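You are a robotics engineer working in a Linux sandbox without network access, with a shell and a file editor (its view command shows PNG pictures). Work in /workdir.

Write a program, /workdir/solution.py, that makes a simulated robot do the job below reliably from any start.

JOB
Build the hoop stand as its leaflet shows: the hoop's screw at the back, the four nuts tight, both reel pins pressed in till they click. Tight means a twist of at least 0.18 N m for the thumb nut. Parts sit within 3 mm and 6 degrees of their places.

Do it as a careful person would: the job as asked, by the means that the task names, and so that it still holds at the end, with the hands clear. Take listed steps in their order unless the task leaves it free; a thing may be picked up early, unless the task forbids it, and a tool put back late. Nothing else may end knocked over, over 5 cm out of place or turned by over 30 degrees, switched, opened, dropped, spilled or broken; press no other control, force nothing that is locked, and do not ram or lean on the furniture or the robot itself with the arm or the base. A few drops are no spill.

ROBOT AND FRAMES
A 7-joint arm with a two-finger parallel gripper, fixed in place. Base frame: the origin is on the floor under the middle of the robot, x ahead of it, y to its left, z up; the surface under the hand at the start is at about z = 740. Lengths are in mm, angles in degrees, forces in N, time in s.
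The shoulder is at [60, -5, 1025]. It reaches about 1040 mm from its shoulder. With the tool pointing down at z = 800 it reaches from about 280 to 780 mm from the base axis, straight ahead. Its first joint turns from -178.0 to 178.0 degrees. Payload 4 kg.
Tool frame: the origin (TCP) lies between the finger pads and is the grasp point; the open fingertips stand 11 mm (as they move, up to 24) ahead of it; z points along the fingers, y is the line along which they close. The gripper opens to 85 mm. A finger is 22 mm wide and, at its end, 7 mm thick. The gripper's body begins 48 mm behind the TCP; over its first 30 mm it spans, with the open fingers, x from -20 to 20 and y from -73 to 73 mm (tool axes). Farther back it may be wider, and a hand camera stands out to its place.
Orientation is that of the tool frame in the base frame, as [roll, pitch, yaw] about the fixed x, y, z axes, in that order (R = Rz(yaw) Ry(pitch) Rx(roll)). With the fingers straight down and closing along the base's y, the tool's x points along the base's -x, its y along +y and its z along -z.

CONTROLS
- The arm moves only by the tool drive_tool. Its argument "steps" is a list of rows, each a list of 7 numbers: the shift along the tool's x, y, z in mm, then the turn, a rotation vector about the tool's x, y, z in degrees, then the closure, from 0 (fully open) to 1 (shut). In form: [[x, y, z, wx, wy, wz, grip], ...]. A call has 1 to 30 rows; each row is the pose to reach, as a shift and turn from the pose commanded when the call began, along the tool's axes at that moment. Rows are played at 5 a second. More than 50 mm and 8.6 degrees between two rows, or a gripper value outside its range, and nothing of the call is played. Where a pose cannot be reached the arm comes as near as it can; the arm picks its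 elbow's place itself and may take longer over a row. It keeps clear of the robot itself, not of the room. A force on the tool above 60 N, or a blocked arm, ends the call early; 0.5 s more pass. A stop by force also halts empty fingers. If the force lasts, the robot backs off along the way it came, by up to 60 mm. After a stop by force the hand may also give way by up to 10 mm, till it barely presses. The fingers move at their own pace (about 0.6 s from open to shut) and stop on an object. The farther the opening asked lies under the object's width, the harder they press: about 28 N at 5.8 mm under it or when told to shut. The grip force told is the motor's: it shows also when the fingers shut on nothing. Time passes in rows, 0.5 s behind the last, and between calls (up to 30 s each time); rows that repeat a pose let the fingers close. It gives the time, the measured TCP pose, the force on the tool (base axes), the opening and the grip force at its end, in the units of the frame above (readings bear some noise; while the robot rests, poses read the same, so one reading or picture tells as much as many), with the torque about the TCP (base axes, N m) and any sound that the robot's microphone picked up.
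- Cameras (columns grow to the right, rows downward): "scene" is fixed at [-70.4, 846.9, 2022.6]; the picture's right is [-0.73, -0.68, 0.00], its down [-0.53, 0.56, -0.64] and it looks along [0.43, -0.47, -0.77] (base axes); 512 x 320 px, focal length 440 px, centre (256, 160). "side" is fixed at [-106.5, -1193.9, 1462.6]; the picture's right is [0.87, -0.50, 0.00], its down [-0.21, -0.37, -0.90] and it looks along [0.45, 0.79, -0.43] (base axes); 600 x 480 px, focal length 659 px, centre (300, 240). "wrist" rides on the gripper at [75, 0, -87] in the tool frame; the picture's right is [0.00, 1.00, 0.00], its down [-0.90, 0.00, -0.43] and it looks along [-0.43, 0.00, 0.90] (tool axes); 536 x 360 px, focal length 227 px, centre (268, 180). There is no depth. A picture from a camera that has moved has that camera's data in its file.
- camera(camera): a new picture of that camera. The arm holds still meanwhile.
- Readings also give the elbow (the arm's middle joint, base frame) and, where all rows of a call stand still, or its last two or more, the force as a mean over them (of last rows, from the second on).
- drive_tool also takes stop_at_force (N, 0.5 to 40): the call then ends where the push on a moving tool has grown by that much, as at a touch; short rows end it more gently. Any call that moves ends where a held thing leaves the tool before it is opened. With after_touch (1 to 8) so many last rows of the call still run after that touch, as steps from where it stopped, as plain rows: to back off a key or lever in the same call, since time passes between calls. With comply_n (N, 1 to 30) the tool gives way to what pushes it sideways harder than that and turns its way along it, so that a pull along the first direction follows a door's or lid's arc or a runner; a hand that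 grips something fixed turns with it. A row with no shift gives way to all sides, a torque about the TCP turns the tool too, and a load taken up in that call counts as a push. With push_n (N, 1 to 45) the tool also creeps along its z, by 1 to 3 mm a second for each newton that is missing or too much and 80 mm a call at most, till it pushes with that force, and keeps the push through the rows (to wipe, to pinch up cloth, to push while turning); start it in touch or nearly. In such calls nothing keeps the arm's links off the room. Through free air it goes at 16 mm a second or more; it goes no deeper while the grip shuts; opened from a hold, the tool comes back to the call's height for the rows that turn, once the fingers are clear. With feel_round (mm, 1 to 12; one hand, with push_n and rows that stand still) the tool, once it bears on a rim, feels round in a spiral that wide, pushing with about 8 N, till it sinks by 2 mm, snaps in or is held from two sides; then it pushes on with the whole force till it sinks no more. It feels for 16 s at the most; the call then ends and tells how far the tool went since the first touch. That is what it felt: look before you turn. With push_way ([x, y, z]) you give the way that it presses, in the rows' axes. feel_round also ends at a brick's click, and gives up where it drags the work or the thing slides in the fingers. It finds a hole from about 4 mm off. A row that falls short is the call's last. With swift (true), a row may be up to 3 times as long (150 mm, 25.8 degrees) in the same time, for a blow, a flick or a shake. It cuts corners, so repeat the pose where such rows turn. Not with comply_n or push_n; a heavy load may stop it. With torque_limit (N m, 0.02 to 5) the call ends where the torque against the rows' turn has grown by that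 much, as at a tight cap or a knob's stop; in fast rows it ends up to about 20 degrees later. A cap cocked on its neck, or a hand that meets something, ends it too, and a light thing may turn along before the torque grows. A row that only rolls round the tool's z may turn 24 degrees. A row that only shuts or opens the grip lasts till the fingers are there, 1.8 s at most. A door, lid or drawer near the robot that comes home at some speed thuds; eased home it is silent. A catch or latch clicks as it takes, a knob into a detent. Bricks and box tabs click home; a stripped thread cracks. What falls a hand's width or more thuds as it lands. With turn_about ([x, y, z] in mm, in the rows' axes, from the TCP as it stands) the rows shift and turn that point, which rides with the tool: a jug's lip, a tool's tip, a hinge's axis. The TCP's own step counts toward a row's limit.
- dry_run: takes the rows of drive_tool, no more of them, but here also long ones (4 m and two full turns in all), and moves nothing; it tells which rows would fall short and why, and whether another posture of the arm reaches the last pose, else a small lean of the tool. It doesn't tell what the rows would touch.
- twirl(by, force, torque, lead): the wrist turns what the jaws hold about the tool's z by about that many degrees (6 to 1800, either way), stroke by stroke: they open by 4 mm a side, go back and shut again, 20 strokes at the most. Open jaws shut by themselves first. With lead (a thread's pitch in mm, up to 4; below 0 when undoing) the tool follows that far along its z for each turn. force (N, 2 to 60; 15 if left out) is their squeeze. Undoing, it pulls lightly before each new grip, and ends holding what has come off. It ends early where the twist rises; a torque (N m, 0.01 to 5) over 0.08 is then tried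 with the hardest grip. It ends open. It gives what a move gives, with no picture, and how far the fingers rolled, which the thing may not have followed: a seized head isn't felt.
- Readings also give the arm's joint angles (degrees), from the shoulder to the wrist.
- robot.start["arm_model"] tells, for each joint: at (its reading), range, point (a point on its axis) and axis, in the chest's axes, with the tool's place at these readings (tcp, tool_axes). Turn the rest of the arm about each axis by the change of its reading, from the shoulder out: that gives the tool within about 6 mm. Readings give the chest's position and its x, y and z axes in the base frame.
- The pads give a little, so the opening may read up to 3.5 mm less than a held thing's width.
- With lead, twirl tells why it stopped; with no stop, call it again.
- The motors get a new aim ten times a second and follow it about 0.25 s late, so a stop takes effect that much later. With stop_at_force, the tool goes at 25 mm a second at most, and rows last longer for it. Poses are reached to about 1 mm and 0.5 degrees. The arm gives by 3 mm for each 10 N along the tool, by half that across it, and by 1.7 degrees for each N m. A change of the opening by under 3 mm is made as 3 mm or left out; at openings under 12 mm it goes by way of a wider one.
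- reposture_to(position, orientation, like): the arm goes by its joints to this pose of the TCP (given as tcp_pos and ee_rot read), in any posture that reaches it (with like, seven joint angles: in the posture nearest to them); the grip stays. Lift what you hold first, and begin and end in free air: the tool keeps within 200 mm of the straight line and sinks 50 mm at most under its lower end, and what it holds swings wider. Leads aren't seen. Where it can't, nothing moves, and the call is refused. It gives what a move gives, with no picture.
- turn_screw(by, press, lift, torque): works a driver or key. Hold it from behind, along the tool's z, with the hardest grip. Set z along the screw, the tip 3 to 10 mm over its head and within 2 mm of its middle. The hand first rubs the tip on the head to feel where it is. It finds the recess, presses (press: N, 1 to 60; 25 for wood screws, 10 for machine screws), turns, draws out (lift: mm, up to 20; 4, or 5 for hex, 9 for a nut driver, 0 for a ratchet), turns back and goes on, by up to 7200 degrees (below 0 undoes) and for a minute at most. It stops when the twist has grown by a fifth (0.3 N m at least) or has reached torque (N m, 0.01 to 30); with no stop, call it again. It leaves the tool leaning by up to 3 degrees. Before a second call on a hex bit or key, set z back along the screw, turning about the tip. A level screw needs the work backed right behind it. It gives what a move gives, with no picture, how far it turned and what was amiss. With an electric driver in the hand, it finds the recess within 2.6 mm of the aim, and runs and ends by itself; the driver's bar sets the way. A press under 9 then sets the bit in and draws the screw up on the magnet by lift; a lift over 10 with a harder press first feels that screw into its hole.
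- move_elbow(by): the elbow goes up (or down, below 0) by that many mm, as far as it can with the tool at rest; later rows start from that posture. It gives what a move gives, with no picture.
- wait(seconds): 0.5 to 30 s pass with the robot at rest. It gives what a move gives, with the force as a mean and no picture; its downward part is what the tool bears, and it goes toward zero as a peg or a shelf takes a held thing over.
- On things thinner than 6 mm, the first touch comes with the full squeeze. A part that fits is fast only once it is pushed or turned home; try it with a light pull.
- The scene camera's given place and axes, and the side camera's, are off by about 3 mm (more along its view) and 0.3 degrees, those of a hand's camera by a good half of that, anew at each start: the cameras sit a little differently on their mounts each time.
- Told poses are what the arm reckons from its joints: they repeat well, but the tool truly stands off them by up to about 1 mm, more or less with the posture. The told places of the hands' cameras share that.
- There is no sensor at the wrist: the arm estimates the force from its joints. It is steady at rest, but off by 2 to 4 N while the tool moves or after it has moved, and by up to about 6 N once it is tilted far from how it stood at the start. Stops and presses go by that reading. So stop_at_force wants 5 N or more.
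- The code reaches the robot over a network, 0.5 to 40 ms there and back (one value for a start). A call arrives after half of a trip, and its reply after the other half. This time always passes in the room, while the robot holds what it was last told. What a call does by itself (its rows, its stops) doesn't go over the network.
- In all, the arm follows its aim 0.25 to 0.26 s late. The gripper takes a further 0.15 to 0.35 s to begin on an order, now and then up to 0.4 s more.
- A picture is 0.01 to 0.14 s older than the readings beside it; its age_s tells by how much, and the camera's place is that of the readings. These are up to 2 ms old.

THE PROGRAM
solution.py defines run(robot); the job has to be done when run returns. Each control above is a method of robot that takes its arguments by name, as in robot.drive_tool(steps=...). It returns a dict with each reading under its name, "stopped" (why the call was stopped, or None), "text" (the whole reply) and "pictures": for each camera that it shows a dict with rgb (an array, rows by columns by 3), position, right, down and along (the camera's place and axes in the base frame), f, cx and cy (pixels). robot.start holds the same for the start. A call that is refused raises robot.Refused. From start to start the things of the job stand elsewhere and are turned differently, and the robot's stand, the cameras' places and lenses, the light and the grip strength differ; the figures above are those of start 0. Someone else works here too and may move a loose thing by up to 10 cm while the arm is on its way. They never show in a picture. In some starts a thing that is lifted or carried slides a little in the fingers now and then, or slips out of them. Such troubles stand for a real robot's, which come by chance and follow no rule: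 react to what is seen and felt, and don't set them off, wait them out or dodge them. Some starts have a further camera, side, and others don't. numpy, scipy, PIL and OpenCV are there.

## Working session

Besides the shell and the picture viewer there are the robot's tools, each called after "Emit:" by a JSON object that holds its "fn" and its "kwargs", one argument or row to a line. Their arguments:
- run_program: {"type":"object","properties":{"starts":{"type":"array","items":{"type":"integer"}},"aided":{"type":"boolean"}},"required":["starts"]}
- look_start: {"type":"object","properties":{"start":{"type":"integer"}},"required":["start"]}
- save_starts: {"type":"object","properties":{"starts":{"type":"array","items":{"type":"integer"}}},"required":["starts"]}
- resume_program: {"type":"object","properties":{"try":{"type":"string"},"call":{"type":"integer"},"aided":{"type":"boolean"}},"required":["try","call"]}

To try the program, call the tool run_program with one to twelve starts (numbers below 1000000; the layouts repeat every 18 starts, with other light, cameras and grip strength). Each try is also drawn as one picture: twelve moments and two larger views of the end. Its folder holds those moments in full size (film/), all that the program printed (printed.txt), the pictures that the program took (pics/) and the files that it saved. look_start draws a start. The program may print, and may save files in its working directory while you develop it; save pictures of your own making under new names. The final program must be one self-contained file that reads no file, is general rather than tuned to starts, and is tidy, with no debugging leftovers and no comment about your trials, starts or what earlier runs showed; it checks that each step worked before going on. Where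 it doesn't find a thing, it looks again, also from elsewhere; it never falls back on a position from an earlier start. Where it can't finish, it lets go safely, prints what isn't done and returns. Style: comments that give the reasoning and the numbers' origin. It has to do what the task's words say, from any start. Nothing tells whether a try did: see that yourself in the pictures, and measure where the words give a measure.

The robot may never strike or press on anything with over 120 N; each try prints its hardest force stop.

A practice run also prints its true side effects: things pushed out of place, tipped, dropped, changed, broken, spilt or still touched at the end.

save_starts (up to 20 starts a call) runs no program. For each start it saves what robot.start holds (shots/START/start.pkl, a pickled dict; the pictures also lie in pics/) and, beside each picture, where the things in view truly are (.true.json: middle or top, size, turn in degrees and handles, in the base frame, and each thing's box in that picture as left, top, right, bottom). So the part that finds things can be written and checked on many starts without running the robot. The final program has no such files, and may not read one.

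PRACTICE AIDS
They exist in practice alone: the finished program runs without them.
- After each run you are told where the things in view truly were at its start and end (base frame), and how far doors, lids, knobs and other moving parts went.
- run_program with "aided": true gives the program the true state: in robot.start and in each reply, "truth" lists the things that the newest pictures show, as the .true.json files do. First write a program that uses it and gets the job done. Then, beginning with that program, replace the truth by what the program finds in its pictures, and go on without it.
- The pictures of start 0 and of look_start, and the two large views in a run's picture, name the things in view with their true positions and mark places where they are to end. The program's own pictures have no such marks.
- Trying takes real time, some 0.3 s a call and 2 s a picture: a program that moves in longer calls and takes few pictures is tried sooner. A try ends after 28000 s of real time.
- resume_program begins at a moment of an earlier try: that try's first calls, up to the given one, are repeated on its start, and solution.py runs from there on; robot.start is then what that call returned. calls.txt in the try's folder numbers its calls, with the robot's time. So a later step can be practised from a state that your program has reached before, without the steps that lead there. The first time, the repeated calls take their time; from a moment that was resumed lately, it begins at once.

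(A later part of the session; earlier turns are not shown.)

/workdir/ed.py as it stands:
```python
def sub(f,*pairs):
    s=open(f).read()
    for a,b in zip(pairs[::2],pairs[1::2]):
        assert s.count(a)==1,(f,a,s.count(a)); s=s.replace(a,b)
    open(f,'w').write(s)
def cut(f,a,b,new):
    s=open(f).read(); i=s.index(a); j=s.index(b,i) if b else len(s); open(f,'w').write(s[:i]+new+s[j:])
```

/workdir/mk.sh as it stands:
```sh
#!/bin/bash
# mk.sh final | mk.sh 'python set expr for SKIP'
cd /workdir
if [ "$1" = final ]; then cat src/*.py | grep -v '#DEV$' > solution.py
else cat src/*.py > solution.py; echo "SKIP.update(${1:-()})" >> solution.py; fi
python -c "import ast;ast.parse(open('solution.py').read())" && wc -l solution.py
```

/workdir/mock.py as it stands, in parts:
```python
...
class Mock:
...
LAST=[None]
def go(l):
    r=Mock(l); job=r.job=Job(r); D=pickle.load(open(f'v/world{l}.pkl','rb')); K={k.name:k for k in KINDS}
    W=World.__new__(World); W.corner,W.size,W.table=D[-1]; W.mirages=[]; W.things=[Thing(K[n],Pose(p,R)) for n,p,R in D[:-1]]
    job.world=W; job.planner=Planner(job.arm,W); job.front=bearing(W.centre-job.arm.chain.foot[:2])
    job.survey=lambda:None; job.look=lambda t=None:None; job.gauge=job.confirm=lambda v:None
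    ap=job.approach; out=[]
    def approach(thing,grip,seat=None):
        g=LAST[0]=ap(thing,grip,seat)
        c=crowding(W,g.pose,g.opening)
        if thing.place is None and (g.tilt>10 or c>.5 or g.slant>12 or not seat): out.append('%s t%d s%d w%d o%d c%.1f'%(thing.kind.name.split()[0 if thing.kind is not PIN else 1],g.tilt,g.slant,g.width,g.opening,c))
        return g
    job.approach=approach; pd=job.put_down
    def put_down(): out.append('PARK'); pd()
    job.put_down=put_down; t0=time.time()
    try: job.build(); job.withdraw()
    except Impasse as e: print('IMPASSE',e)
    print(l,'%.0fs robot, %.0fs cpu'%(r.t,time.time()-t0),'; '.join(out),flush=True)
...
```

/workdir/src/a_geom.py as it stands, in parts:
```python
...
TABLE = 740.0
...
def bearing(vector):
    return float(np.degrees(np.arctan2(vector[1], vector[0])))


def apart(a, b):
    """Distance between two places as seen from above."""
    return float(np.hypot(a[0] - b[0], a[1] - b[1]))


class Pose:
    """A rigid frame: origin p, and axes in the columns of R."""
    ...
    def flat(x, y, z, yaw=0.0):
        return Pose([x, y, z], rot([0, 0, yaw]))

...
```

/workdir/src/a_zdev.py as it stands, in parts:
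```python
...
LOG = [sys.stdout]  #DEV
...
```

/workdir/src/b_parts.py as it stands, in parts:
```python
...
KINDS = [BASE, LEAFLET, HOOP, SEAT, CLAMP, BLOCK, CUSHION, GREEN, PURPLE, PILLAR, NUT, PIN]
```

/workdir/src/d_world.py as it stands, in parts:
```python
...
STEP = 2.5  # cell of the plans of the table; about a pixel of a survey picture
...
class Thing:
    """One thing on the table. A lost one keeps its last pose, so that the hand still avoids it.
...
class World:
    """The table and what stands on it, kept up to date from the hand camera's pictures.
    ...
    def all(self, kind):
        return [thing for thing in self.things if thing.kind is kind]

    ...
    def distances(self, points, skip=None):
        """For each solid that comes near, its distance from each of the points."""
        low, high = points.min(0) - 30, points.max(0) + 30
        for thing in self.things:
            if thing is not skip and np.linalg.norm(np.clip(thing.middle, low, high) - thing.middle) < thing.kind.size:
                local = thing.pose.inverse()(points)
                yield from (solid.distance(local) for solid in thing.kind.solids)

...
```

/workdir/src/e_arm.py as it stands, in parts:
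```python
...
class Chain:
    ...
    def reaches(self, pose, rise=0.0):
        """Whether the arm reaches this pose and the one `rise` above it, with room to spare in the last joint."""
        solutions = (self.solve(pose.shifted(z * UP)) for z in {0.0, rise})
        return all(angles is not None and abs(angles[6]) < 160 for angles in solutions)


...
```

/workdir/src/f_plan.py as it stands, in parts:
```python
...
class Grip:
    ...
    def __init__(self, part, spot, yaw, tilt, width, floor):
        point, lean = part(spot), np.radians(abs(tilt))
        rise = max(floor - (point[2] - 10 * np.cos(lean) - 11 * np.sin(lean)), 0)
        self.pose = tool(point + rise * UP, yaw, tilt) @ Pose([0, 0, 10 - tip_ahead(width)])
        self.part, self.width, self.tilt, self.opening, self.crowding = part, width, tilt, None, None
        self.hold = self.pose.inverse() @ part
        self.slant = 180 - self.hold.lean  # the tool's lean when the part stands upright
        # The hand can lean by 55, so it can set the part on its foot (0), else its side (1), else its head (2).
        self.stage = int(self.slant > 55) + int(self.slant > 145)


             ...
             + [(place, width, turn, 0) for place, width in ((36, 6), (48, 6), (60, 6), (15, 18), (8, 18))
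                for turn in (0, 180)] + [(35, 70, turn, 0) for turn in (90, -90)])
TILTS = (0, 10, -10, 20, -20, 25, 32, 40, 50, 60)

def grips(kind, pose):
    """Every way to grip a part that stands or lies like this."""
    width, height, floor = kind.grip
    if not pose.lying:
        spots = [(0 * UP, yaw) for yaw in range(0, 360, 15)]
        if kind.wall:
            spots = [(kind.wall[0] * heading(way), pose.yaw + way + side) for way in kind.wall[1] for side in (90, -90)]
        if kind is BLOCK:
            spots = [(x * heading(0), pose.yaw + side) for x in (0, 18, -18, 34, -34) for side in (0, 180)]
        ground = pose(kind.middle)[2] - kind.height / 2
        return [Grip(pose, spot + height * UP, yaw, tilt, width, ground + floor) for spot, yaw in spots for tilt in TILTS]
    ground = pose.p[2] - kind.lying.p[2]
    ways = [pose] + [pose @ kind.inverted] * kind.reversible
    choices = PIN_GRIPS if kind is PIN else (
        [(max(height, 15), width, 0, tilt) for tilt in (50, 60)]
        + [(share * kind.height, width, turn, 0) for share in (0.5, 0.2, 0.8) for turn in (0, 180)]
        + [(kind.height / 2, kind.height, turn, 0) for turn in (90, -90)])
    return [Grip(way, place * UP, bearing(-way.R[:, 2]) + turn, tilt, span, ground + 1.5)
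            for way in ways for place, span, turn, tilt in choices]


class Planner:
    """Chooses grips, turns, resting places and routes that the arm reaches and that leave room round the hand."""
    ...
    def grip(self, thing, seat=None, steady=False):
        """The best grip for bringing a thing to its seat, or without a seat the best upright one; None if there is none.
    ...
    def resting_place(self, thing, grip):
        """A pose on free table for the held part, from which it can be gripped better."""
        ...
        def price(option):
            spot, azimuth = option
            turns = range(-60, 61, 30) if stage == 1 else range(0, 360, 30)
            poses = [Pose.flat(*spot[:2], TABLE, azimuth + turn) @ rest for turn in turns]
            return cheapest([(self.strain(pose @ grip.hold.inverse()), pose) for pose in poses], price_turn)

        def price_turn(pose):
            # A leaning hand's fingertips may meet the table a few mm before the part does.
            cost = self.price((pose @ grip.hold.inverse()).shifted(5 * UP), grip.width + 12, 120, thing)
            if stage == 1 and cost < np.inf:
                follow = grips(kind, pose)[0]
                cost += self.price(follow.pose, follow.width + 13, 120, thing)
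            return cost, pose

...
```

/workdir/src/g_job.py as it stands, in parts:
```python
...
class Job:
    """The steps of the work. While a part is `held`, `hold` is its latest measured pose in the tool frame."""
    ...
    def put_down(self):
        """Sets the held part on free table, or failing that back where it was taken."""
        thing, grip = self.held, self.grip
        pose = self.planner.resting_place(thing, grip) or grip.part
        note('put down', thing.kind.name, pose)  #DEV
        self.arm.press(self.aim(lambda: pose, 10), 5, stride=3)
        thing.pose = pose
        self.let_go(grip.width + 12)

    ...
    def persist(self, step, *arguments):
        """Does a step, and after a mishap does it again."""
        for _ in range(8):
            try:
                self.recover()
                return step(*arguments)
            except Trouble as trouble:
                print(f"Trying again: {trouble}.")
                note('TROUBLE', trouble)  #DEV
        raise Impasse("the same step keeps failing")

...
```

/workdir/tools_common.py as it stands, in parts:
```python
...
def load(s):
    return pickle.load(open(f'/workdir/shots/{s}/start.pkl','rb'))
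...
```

```bash
cd /workdir; LOGF=/tmp/mock0.log; grep -n 'j3,7 0 1[67][0-9]\|j3,7 0 -1[67][0-9]\|j3,7 0 180' $LOGF | cut -c1-160 | head -8; cat > mock2.py <<'P'
from mock import *
import mock
def go(l,name,how,seed):
    rng=np.random.default_rng(seed)
    r=Mock(l); job=r.job=Job(r); D=pickle.load(open(f'v/world{l}.pkl','rb')); K={k.name:k for k in KINDS}
    W=World.__new__(World); W.corner,W.size,W.table=D[-1]; W.mirages=[]; W.things=[Thing(K[n],Pose(p,R)) for n,p,R in D[:-1]]
    job.world=W; job.planner=Planner(job.arm,W); job.front=bearing(W.centre-job.arm.chain.foot[:2])
    kind=K[name]; t=W.all(kind)[0]; W.things=[x for x in W.things if x.kind is not kind]
    cells=np.argwhere(cv2.erode(W.table,np.ones((15,15),np.uint8)))
    while True:
        c=cells[rng.integers(len(cells))][::-1]*STEP+W.corner
        P=Pose.flat(*c,TABLE,rng.uniform(0,360))@(kind.lying if how=='l' else kind.inverted)
        near=min((d.min() for d in W.distances(P(kind.points))),default=99)
        if 0<near<40 and 330<apart(c,job.arm.chain.foot)<800: break
    t.pose=P; W.things.append(t)
    job.look=lambda t=None:None; job.gauge=job.confirm=lambda v:None; job.find=lambda k:W.all(k)
    ap=job.approach; out=[]
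    def approach(thing,grip,seat=None):
        g=LAST[0]=ap(thing,grip,seat); out.append('%s t%d s%d w%d'%(thing.kind.name[:5],g.tilt,g.slant,g.width)); return g
    job.approach=approach; t0=time.time()
    seat=[s for s in job.seats if s.kind is kind][0]
    import io,contextlib
    with contextlib.redirect_stdout(io.StringIO()) as o:
        try: job.persist(job.fill,seat); res='ok'
        except Impasse as e: res='FAIL'
    print(l,name,how,'r%d near%d'%(apart(c,job.arm.chain.foot),near),res,'%.0fs'%r.t,'%.0fcpu'%(time.time()-t0),'; '.join(out[:7]),set(o.getvalue().replace('Trying again: ','').split('\n'))-{''} or '',flush=True)
LOG[0]=None
for i in range(int(sys.argv[3])): go([0,1,2,3,4,5,6,7,8,9,10,11,12,13,14,17][i%16],sys.argv[1],sys.argv[2],i)
P
(python mock2.py 'thumb nut' i 10 > /tmp/ma.txt 2>&1 &  python mock2.py pillar l 12 > /tmp/mb.txt 2>&1; wait); cat /tmp/ma.txt /tmp/mb.txt | cut -c1-260
```

```text
759:1       . 623 drive 1  [454.9, 103.0, 1077.0] [180.0, 0.0, 179.9] F 0 w 44.00 j3,7 0 165   
1510:1       . 1240 drive 1  [459.7, -2.0, 1026.3] [180.0, 0.0, 180.0] F 0 w 44.00 j3,7 0 180   
3731:1       . 3068 drive 1  [451.8, -84.3, 1038.5] [180.0, 0.0, 179.9] F 0 w 44.00 j3,7 0 -168   
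0 thumb nut i r492 near30 FAIL 267s 18cpu thumb t40 s140 w25; thumb t40 s140 w25; thumb t40 s140 w25; thumb t40 s140 w25; thumb t40 s140 w25; thumb t40 s140 w25; thumb t40 s140 w25 {'no grip on the thumb nut suits its place.'}
1 thumb nut i r746 near15 FAIL 278s 16cpu thumb t40 s140 w25; thumb t40 s140 w25; thumb t40 s140 w25; thumb t40 s140 w25; thumb t40 s140 w25; thumb t40 s140 w25; thumb t40 s140 w25 {'no grip on the thumb nut suits its place.'}
2 thumb nut i r753 near7 FAIL 0s 20cpu  {'there is no room to grip a thumb nut.'}
3 thumb nut i r663 near25 FAIL 278s 15cpu thumb t40 s140 w25; thumb t40 s140 w25; thumb t40 s140 w25; thumb t40 s140 w25; thumb t40 s140 w25; thumb t40 s140 w25; thumb t40 s140 w25 {'no grip on the thumb nut suits its place.'}
4 thumb nut i r335 near16 FAIL 290s 20cpu thumb t0 s180 w25; thumb t40 s140 w25; thumb t40 s140 w25; thumb t40 s140 w25; thumb t40 s140 w25; thumb t40 s140 w25; thumb t40 s140 w25 {'no grip on the thumb nut suits its place.'}
5 thumb nut i r503 near11 FAIL 291s 19cpu thumb t40 s140 w25; thumb t40 s140 w25; thumb t40 s140 w25; thumb t40 s140 w25; thumb t40 s140 w25; thumb t40 s140 w25; thumb t40 s140 w25 {'no grip on the thumb nut suits its place.'}
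6 thumb nut i r579 near31 FAIL 311s 19cpu thumb t0 s180 w25; thumb t40 s140 w25; thumb t40 s140 w25; thumb t40 s140 w25; thumb t40 s140 w25; thumb t40 s140 w25; thumb t40 s140 w25 {'no grip on the thumb nut suits its place.'}
7 thumb nut i r653 near25 FAIL 279s 18cpu thumb t40 s140 w25; thumb t40 s140 w25; thumb t40 s140 w25; thumb t40 s140 w25; thumb t40 s140 w25; thumb t40 s140 w25; thumb t40 s140 w25 {'no grip on the thumb nut suits its place.'}
8 thumb nut i r466 near5 FAIL 291s 25cpu thumb t40 s140 w25; thumb t40 s140 w25; thumb t40 s140 w25; thumb t40 s140 w25; thumb t40 s140 w25; thumb t40 s140 w25; thumb t40 s140 w25 {'no grip on the thumb nut suits its place.'}
9 thumb nut i r627 near24 FAIL 278s 16cpu thumb t40 s140 w25; thumb t40 s140 w25; thumb t40 s140 w25; thumb t40 s140 w25; thumb t40 s140 w25; thumb t40 s140 w25; thumb t40 s140 w25 {'no grip on the thumb nut suits its place.'}
0 pillar l r713 near8 FAIL 0s 2cpu  {'there is no room to grip a pillar.'}
1 pillar l r645 near3 ok 59s 0cpu pilla t0 s89 w55; pilla t50 s40 w24; pilla t0 s0 w24 
2 pillar l r428 near1 ok 53s 0cpu pilla t50 s40 w24; pilla t0 s0 w24 {'j7! 177.31506259010445', 'j7! 180.2867632687642'}
3 pillar l r663 near10 ok 47s 0cpu pilla t50 s39 w24; pilla t0 s0 w24 
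4 pillar l r590 near38 ok 41s 0cpu pilla t50 s40 w24; pilla t0 s0 w24 
5 pillar l r706 near5 FAIL 0s 2cpu  {'there is no room to grip a pillar.'}
6 pillar l r796 near22 FAIL 0s 1cpu  {'there is no room to grip a pillar.'}
7 pillar l r653 near10 ok 48s 0cpu pilla t50 s40 w24; pilla t0 s0 w24 
8 pillar l r752 near35 ok 41s 0cpu pilla t50 s40 w24; pilla t0 s0 w24 
9 pillar l r627 near18 ok 57s 1cpu pilla t0 s89 w55; pilla t50 s40 w24; pilla t10 s10 w24 
10 pillar l r611 near9 ok 58s 0cpu pilla t0 s89 w55; pilla t50 s40 w24; pilla t0 s0 w24 
11 pillar l r456 near2 ok 74s 1cpu pin b t0 s0 w50; pilla t0 s89 w24; pilla t50 s40 w24; pilla t0 s0 w24 
```

```bash
cd /workdir; cat > p4.py <<'P'
from ed import *
B,C,D,E,F,G=['src/'+n+'.py' for n in ('b_parts','c_view','d_world','e_arm','f_plan','g_job')]
sub(F,'''        # The hand can lean by 55, so it can set the part on its foot (0), else its side (1), else its head (2).
        self.stage = int(self.slant > 55) + int(self.slant > 145)
''','''        # Leaning as far as the table allows, the hand can set the part on its foot (0), side (1) or head (2).
        self.stage = int(self.slant > 55) + int(self.slant > 135)
''',
'''        + [(share * kind.height, width, turn, 0) for share in (0.5, 0.2, 0.8) for turn in (0, 180)]
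        + [(kind.height / 2, kind.height, turn, 0) for turn in (90, -90)])
''','''        + [(share * kind.height, width, turn, tilt) for share in (0.5, 0.2, 0.8) for turn in (0, 180) for tilt in (0, 20, 35)]
        + [(kind.height / 2, kind.height, turn, tilt) for turn in (90, -90) for tilt in (0, 20, 35)])
''',
'''for turn in (0, 180)] + [(35, 70, turn, 0) for turn in (90, -90)])''','''for turn in (0, 180)]
             + [(35, 70, turn, 0) for turn in (90, -90)] + [(15, 18, turn, 25) for turn in (0, 180)])''')
P
python p4.py; (python mock2.py 'thumb nut' i 10 > /tmp/ma.txt 2>&1 &  python mock2.py pillar l 16 > /tmp/mb.txt 2>&1; python mock2.py 'reel pin' l 16 >> /tmp/mb.txt 2>&1; wait); cat /tmp/ma.txt; grep -v ' ok ' /tmp/mb.txt | cut -c1-200
```

```text
Still running in the background as job /tmp/bash_jobs.1000/05f62fec6c62 (pid 6331).
```

```bash
cd /workdir; cat /tmp/ma.txt | cut -c1-250; cut -c1-200 /tmp/mb.txt | grep -v ' ok '; wc -l /tmp/mb.txt; ps aux | grep mock2 | head -3
```

```text
0 thumb nut i r492 near30 FAIL 6s 0cpu  {'a pose is out of reach.'}
1 thumb nut i r746 near15 FAIL 278s 28cpu thumb t50 s130 w25; thumb t50 s130 w25; thumb t50 s130 w25; thumb t50 s130 w25; thumb t50 s130 w25; thumb t50 s130 w25; thumb t50 s130 w25 {'no grip on the thumb nut suits its place.'}
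2 thumb nut i r753 near7 FAIL 0s 20cpu  {'there is no room to grip a thumb nut.'}
3 thumb nut i r663 near25 FAIL 284s 92cpu thumb t50 s130 w25; thumb t35 s54 w25; thumb t35 s54 w25; thumb t35 s54 w25; thumb t35 s54 w25; thumb t35 s54 w25; thumb t35 s54 w25 {'no grip on the thumb nut suits its place.'}
4 thumb nut i r335 near16 FAIL 268s 7cpu thumb t0 s180 w25; thumb t0 s180 w25; thumb t0 s180 w25; thumb t0 s180 w25; thumb t0 s180 w25; thumb t0 s180 w25; thumb t0 s180 w25 {'no grip on the thumb nut suits its place.'}
5 thumb nut i r503 near11 FAIL 6s 0cpu  {'a pose is out of reach.'}
6 thumb nut i r579 near31 FAIL 312s 34cpu thumb t0 s180 w25; thumb t50 s130 w25; thumb t50 s130 w25; thumb t50 s130 w25; thumb t50 s130 w25; thumb t50 s130 w25; thumb t50 s130 w25 {'no grip on the thumb nut suits its place.'}
7 thumb nut i r653 near25 FAIL 285s 84cpu thumb t50 s130 w25; thumb t35 s54 w25; thumb t35 s54 w25; thumb t35 s54 w25; thumb t35 s54 w25; thumb t35 s54 w25; thumb t35 s54 w25 {'no grip on the thumb nut suits its place.'}
8 thumb nut i r466 near5 FAIL 283s 80cpu thumb t50 s130 w25; thumb t35 s54 w25; thumb t35 s54 w25; thumb t35 s54 w25; thumb t35 s54 w25; thumb t35 s54 w25; thumb t35 s54 w25 {'no grip on the thumb nut suits its place.'}
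9 thumb nut i r627 near24 ok 53s 1cpu thumb t50 s130 w25; thumb t50 s40 w25; thumb t0 s0 w25 
0 pillar l r713 near8 FAIL 278s 76cpu pilla t20 s90 w55; pilla t35 s54 w24; pilla t35 s54 w24; pilla t35 s54 w24; pilla t35 s54 w24; pilla t35 s54 w24; pilla t35 s54 w24 {'no grip on the pillar suits 
1 pillar l r645 near3 FAIL 282s 83cpu pilla t35 s90 w55; pilla t35 s54 w24; pilla t35 s54 w24; pilla t35 s54 w24; pilla t35 s54 w24; pilla t35 s54 w24; pilla t35 s54 w24 {'no grip on the pillar suits 
3 pillar l r663 near10 FAIL 292s 94cpu pilla t35 s54 w24; pilla t35 s54 w24; pilla t35 s54 w24; pilla t35 s54 w24; pilla t35 s54 w24; pilla t35 s54 w24; pilla t35 s54 w24 {'no grip on the pillar suits
5 pillar l r706 near5 FAIL 0s 5cpu  {'there is no room to grip a pillar.'}
6 pillar l r796 near22 FAIL 272s 71cpu pilla t35 s54 w24; pilla t35 s54 w24; pilla t35 s54 w24; pilla t35 s54 w24; pilla t35 s54 w24; pilla t35 s54 w24; pilla t35 s54 w24 {'no grip on the pillar suits
7 pillar l r653 near10 FAIL 297s 72cpu pilla t35 s54 w24; pilla t35 s54 w24; pilla t35 s54 w24; pilla t35 s54 w24; pilla t35 s54 w24; pilla t35 s54 w24; pilla t35 s54 w24 {'no grip on the pillar suits
8 pillar l r752 near35 FAIL 270s 58cpu pilla t35 s54 w24; pilla t35 s54 w24; pilla t35 s54 w24; pilla t35 s54 w24; pilla t35 s54 w24; pilla t35 s54 w24; pilla t35 s54 w24 {'no grip on the pillar suits
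9 pillar l r627 near18 FAIL 277s 70cpu pilla t20 s89 w55; pilla t35 s54 w24; pilla t35 s54 w24; pilla t35 s54 w24; pilla t35 s54 w24; pilla t35 s54 w24; pilla t35 s54 w24 {'no grip on the pillar suits
10 /tmp/mb.txt
agent     6363  0.0  0.0   4320  2604 ?        S    18:26   0:00 grep mock2
```

```bash
cd /workdir; pkill -f mock2.py; sleep 1; pkill -f mock2.py; cat > p5.py <<'P'
from ed import *
B,C,D,E,F,G=['src/'+n+'.py' for n in ('b_parts','c_view','d_world','e_arm','f_plan','g_job')]
sub(F,'''        # Leaning as far as the table allows, the hand can set the part on its foot (0), side (1) or head (2).
        self.stage = int(self.slant > 55) + int(self.slant > 135)
''','''        # Over the table the hand can lean by 55, or by 42 with its camera underneath. That decides
        # whether it can set the part on its foot (0), only on its side (1), or only on its head (2).
        self.stage = int(self.slant > (55 if self.hold.R[0, 2] > 0 else 42)) + int(self.slant > 132)
''',
'''turns = range(-60, 61, 30) if stage == 1''','''turns = range(-90, 91, 30) if stage == 1''',
'''            if stage == 1 and cost < np.inf:
                follow = grips(kind, pose)[0]
''','''            if stage and cost < np.inf:
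                follow = next(way for way in grips(kind, pose) if way.tilt == 50)
''')
sub(E,'''for z in {0.0, rise})''','''for z in sorted({0.0, rise / 2, rise}))''',
'''reaches this pose and the one `rise` above it''','''reaches this pose and those up to `rise` above it''')
sub(G,'''        pose = self.planner.resting_place(thing, grip) or grip.part
''','''        pose = self.planner.resting_place(thing, grip)
        if pose is None:
            pose = grip.part
            thing.failures.append(grip.pose)
''')
P
python p5.py; (timeout 250 python mock2.py 'thumb nut' i 10 > /tmp/ma.txt 2>&1 &  timeout 120 python mock2.py pillar l 16 > /tmp/mb.txt 2>&1; timeout 120 python mock2.py 'reel pin' l 16 >> /tmp/mb.txt 2>&1; wait); cut -c1-200 /tmp/ma.txt; grep -v ' ok ' /tmp/mb.txt | cut -c1-200; wc -l /tmp/mb.txt
```

```text
0 thumb nut i r492 near30 ok 52s 1cpu thumb t50 s130 w25; thumb t50 s40 w25; thumb t0 s0 w25 
1 thumb nut i r746 near15 ok 61s 1cpu thumb t50 s130 w25; thumb t50 s40 w25; thumb t0 s0 w25 
2 thumb nut i r753 near7 FAIL 0s 20cpu  {'there is no room to grip a thumb nut.'}
3 thumb nut i r663 near25 ok 58s 1cpu thumb t50 s130 w25; thumb t50 s40 w25; thumb t0 s0 w25 
4 thumb nut i r335 near16 ok 70s 4cpu thumb t0 s180 w25; thumb t50 s130 w25; thumb t50 s40 w25; thumb t0 s0 w25 {'no grip on the thumb nut suits its place.'}
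5 thumb nut i r503 near11 ok 59s 1cpu thumb t50 s130 w25; thumb t50 s40 w25; thumb t0 s0 w25 
6 thumb nut i r579 near31 ok 71s 3cpu thumb t0 s180 w25; thumb t50 s130 w25; thumb t50 s40 w25; thumb t0 s0 w25 {'no grip on the thumb nut suits its place.'}
7 thumb nut i r653 near25 ok 57s 1cpu thumb t50 s130 w25; thumb t50 s40 w25; thumb t0 s0 w25 
8 thumb nut i r466 near5 ok 53s 1cpu thumb t50 s130 w25; thumb t50 s40 w25; thumb t0 s0 w25 
9 thumb nut i r627 near24 ok 53s 1cpu thumb t50 s130 w25; thumb t50 s40 w25; thumb t0 s0 w25 
5 pillar l r706 near5 FAIL 0s 6cpu  {'there is no room to grip a pillar.'}
1 reel pin l r760 near3 FAIL 0s 0cpu  {'there is no room to grip a reel pin.'}
2 reel pin l r753 near9 FAIL 0s 4cpu  {'there is no room to grip a reel pin.'}
5 reel pin l r706 near3 FAIL 0s 3cpu  {'there is no room to grip a reel pin.'}
10 reel pin l r790 near17 FAIL 0s 0cpu  {'there is no room to grip a reel pin.'}
32 /tmp/mb.txt
```

```bash
cd /workdir; ./mk.sh; timeout 300 python mock.py 0 6 | cut -c1-200
```

```text
1661 solution.py
0 867s robot, 12s cpu clamp t20 s19 w15 o35 c0.1; PARK; pin t50 s47 w6 o26 c0.1; pin t0 s0 w50 o70 c0.1; PARK; pin t50 s47 w6 o26 c0.2
6 898s robot, 11s cpu pillar t20 s19 w24 o44 c0.1; PARK; thumb t20 s19 w25 o45 c0.2; PARK; thumb t20 s19 w25 o45 c0.1; PARK; pin t0 s96 w70 o85 c0.3; PARK; pin t50 s46 w6 o26 c0.1; pin t0 s96 w6 o26 c
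```

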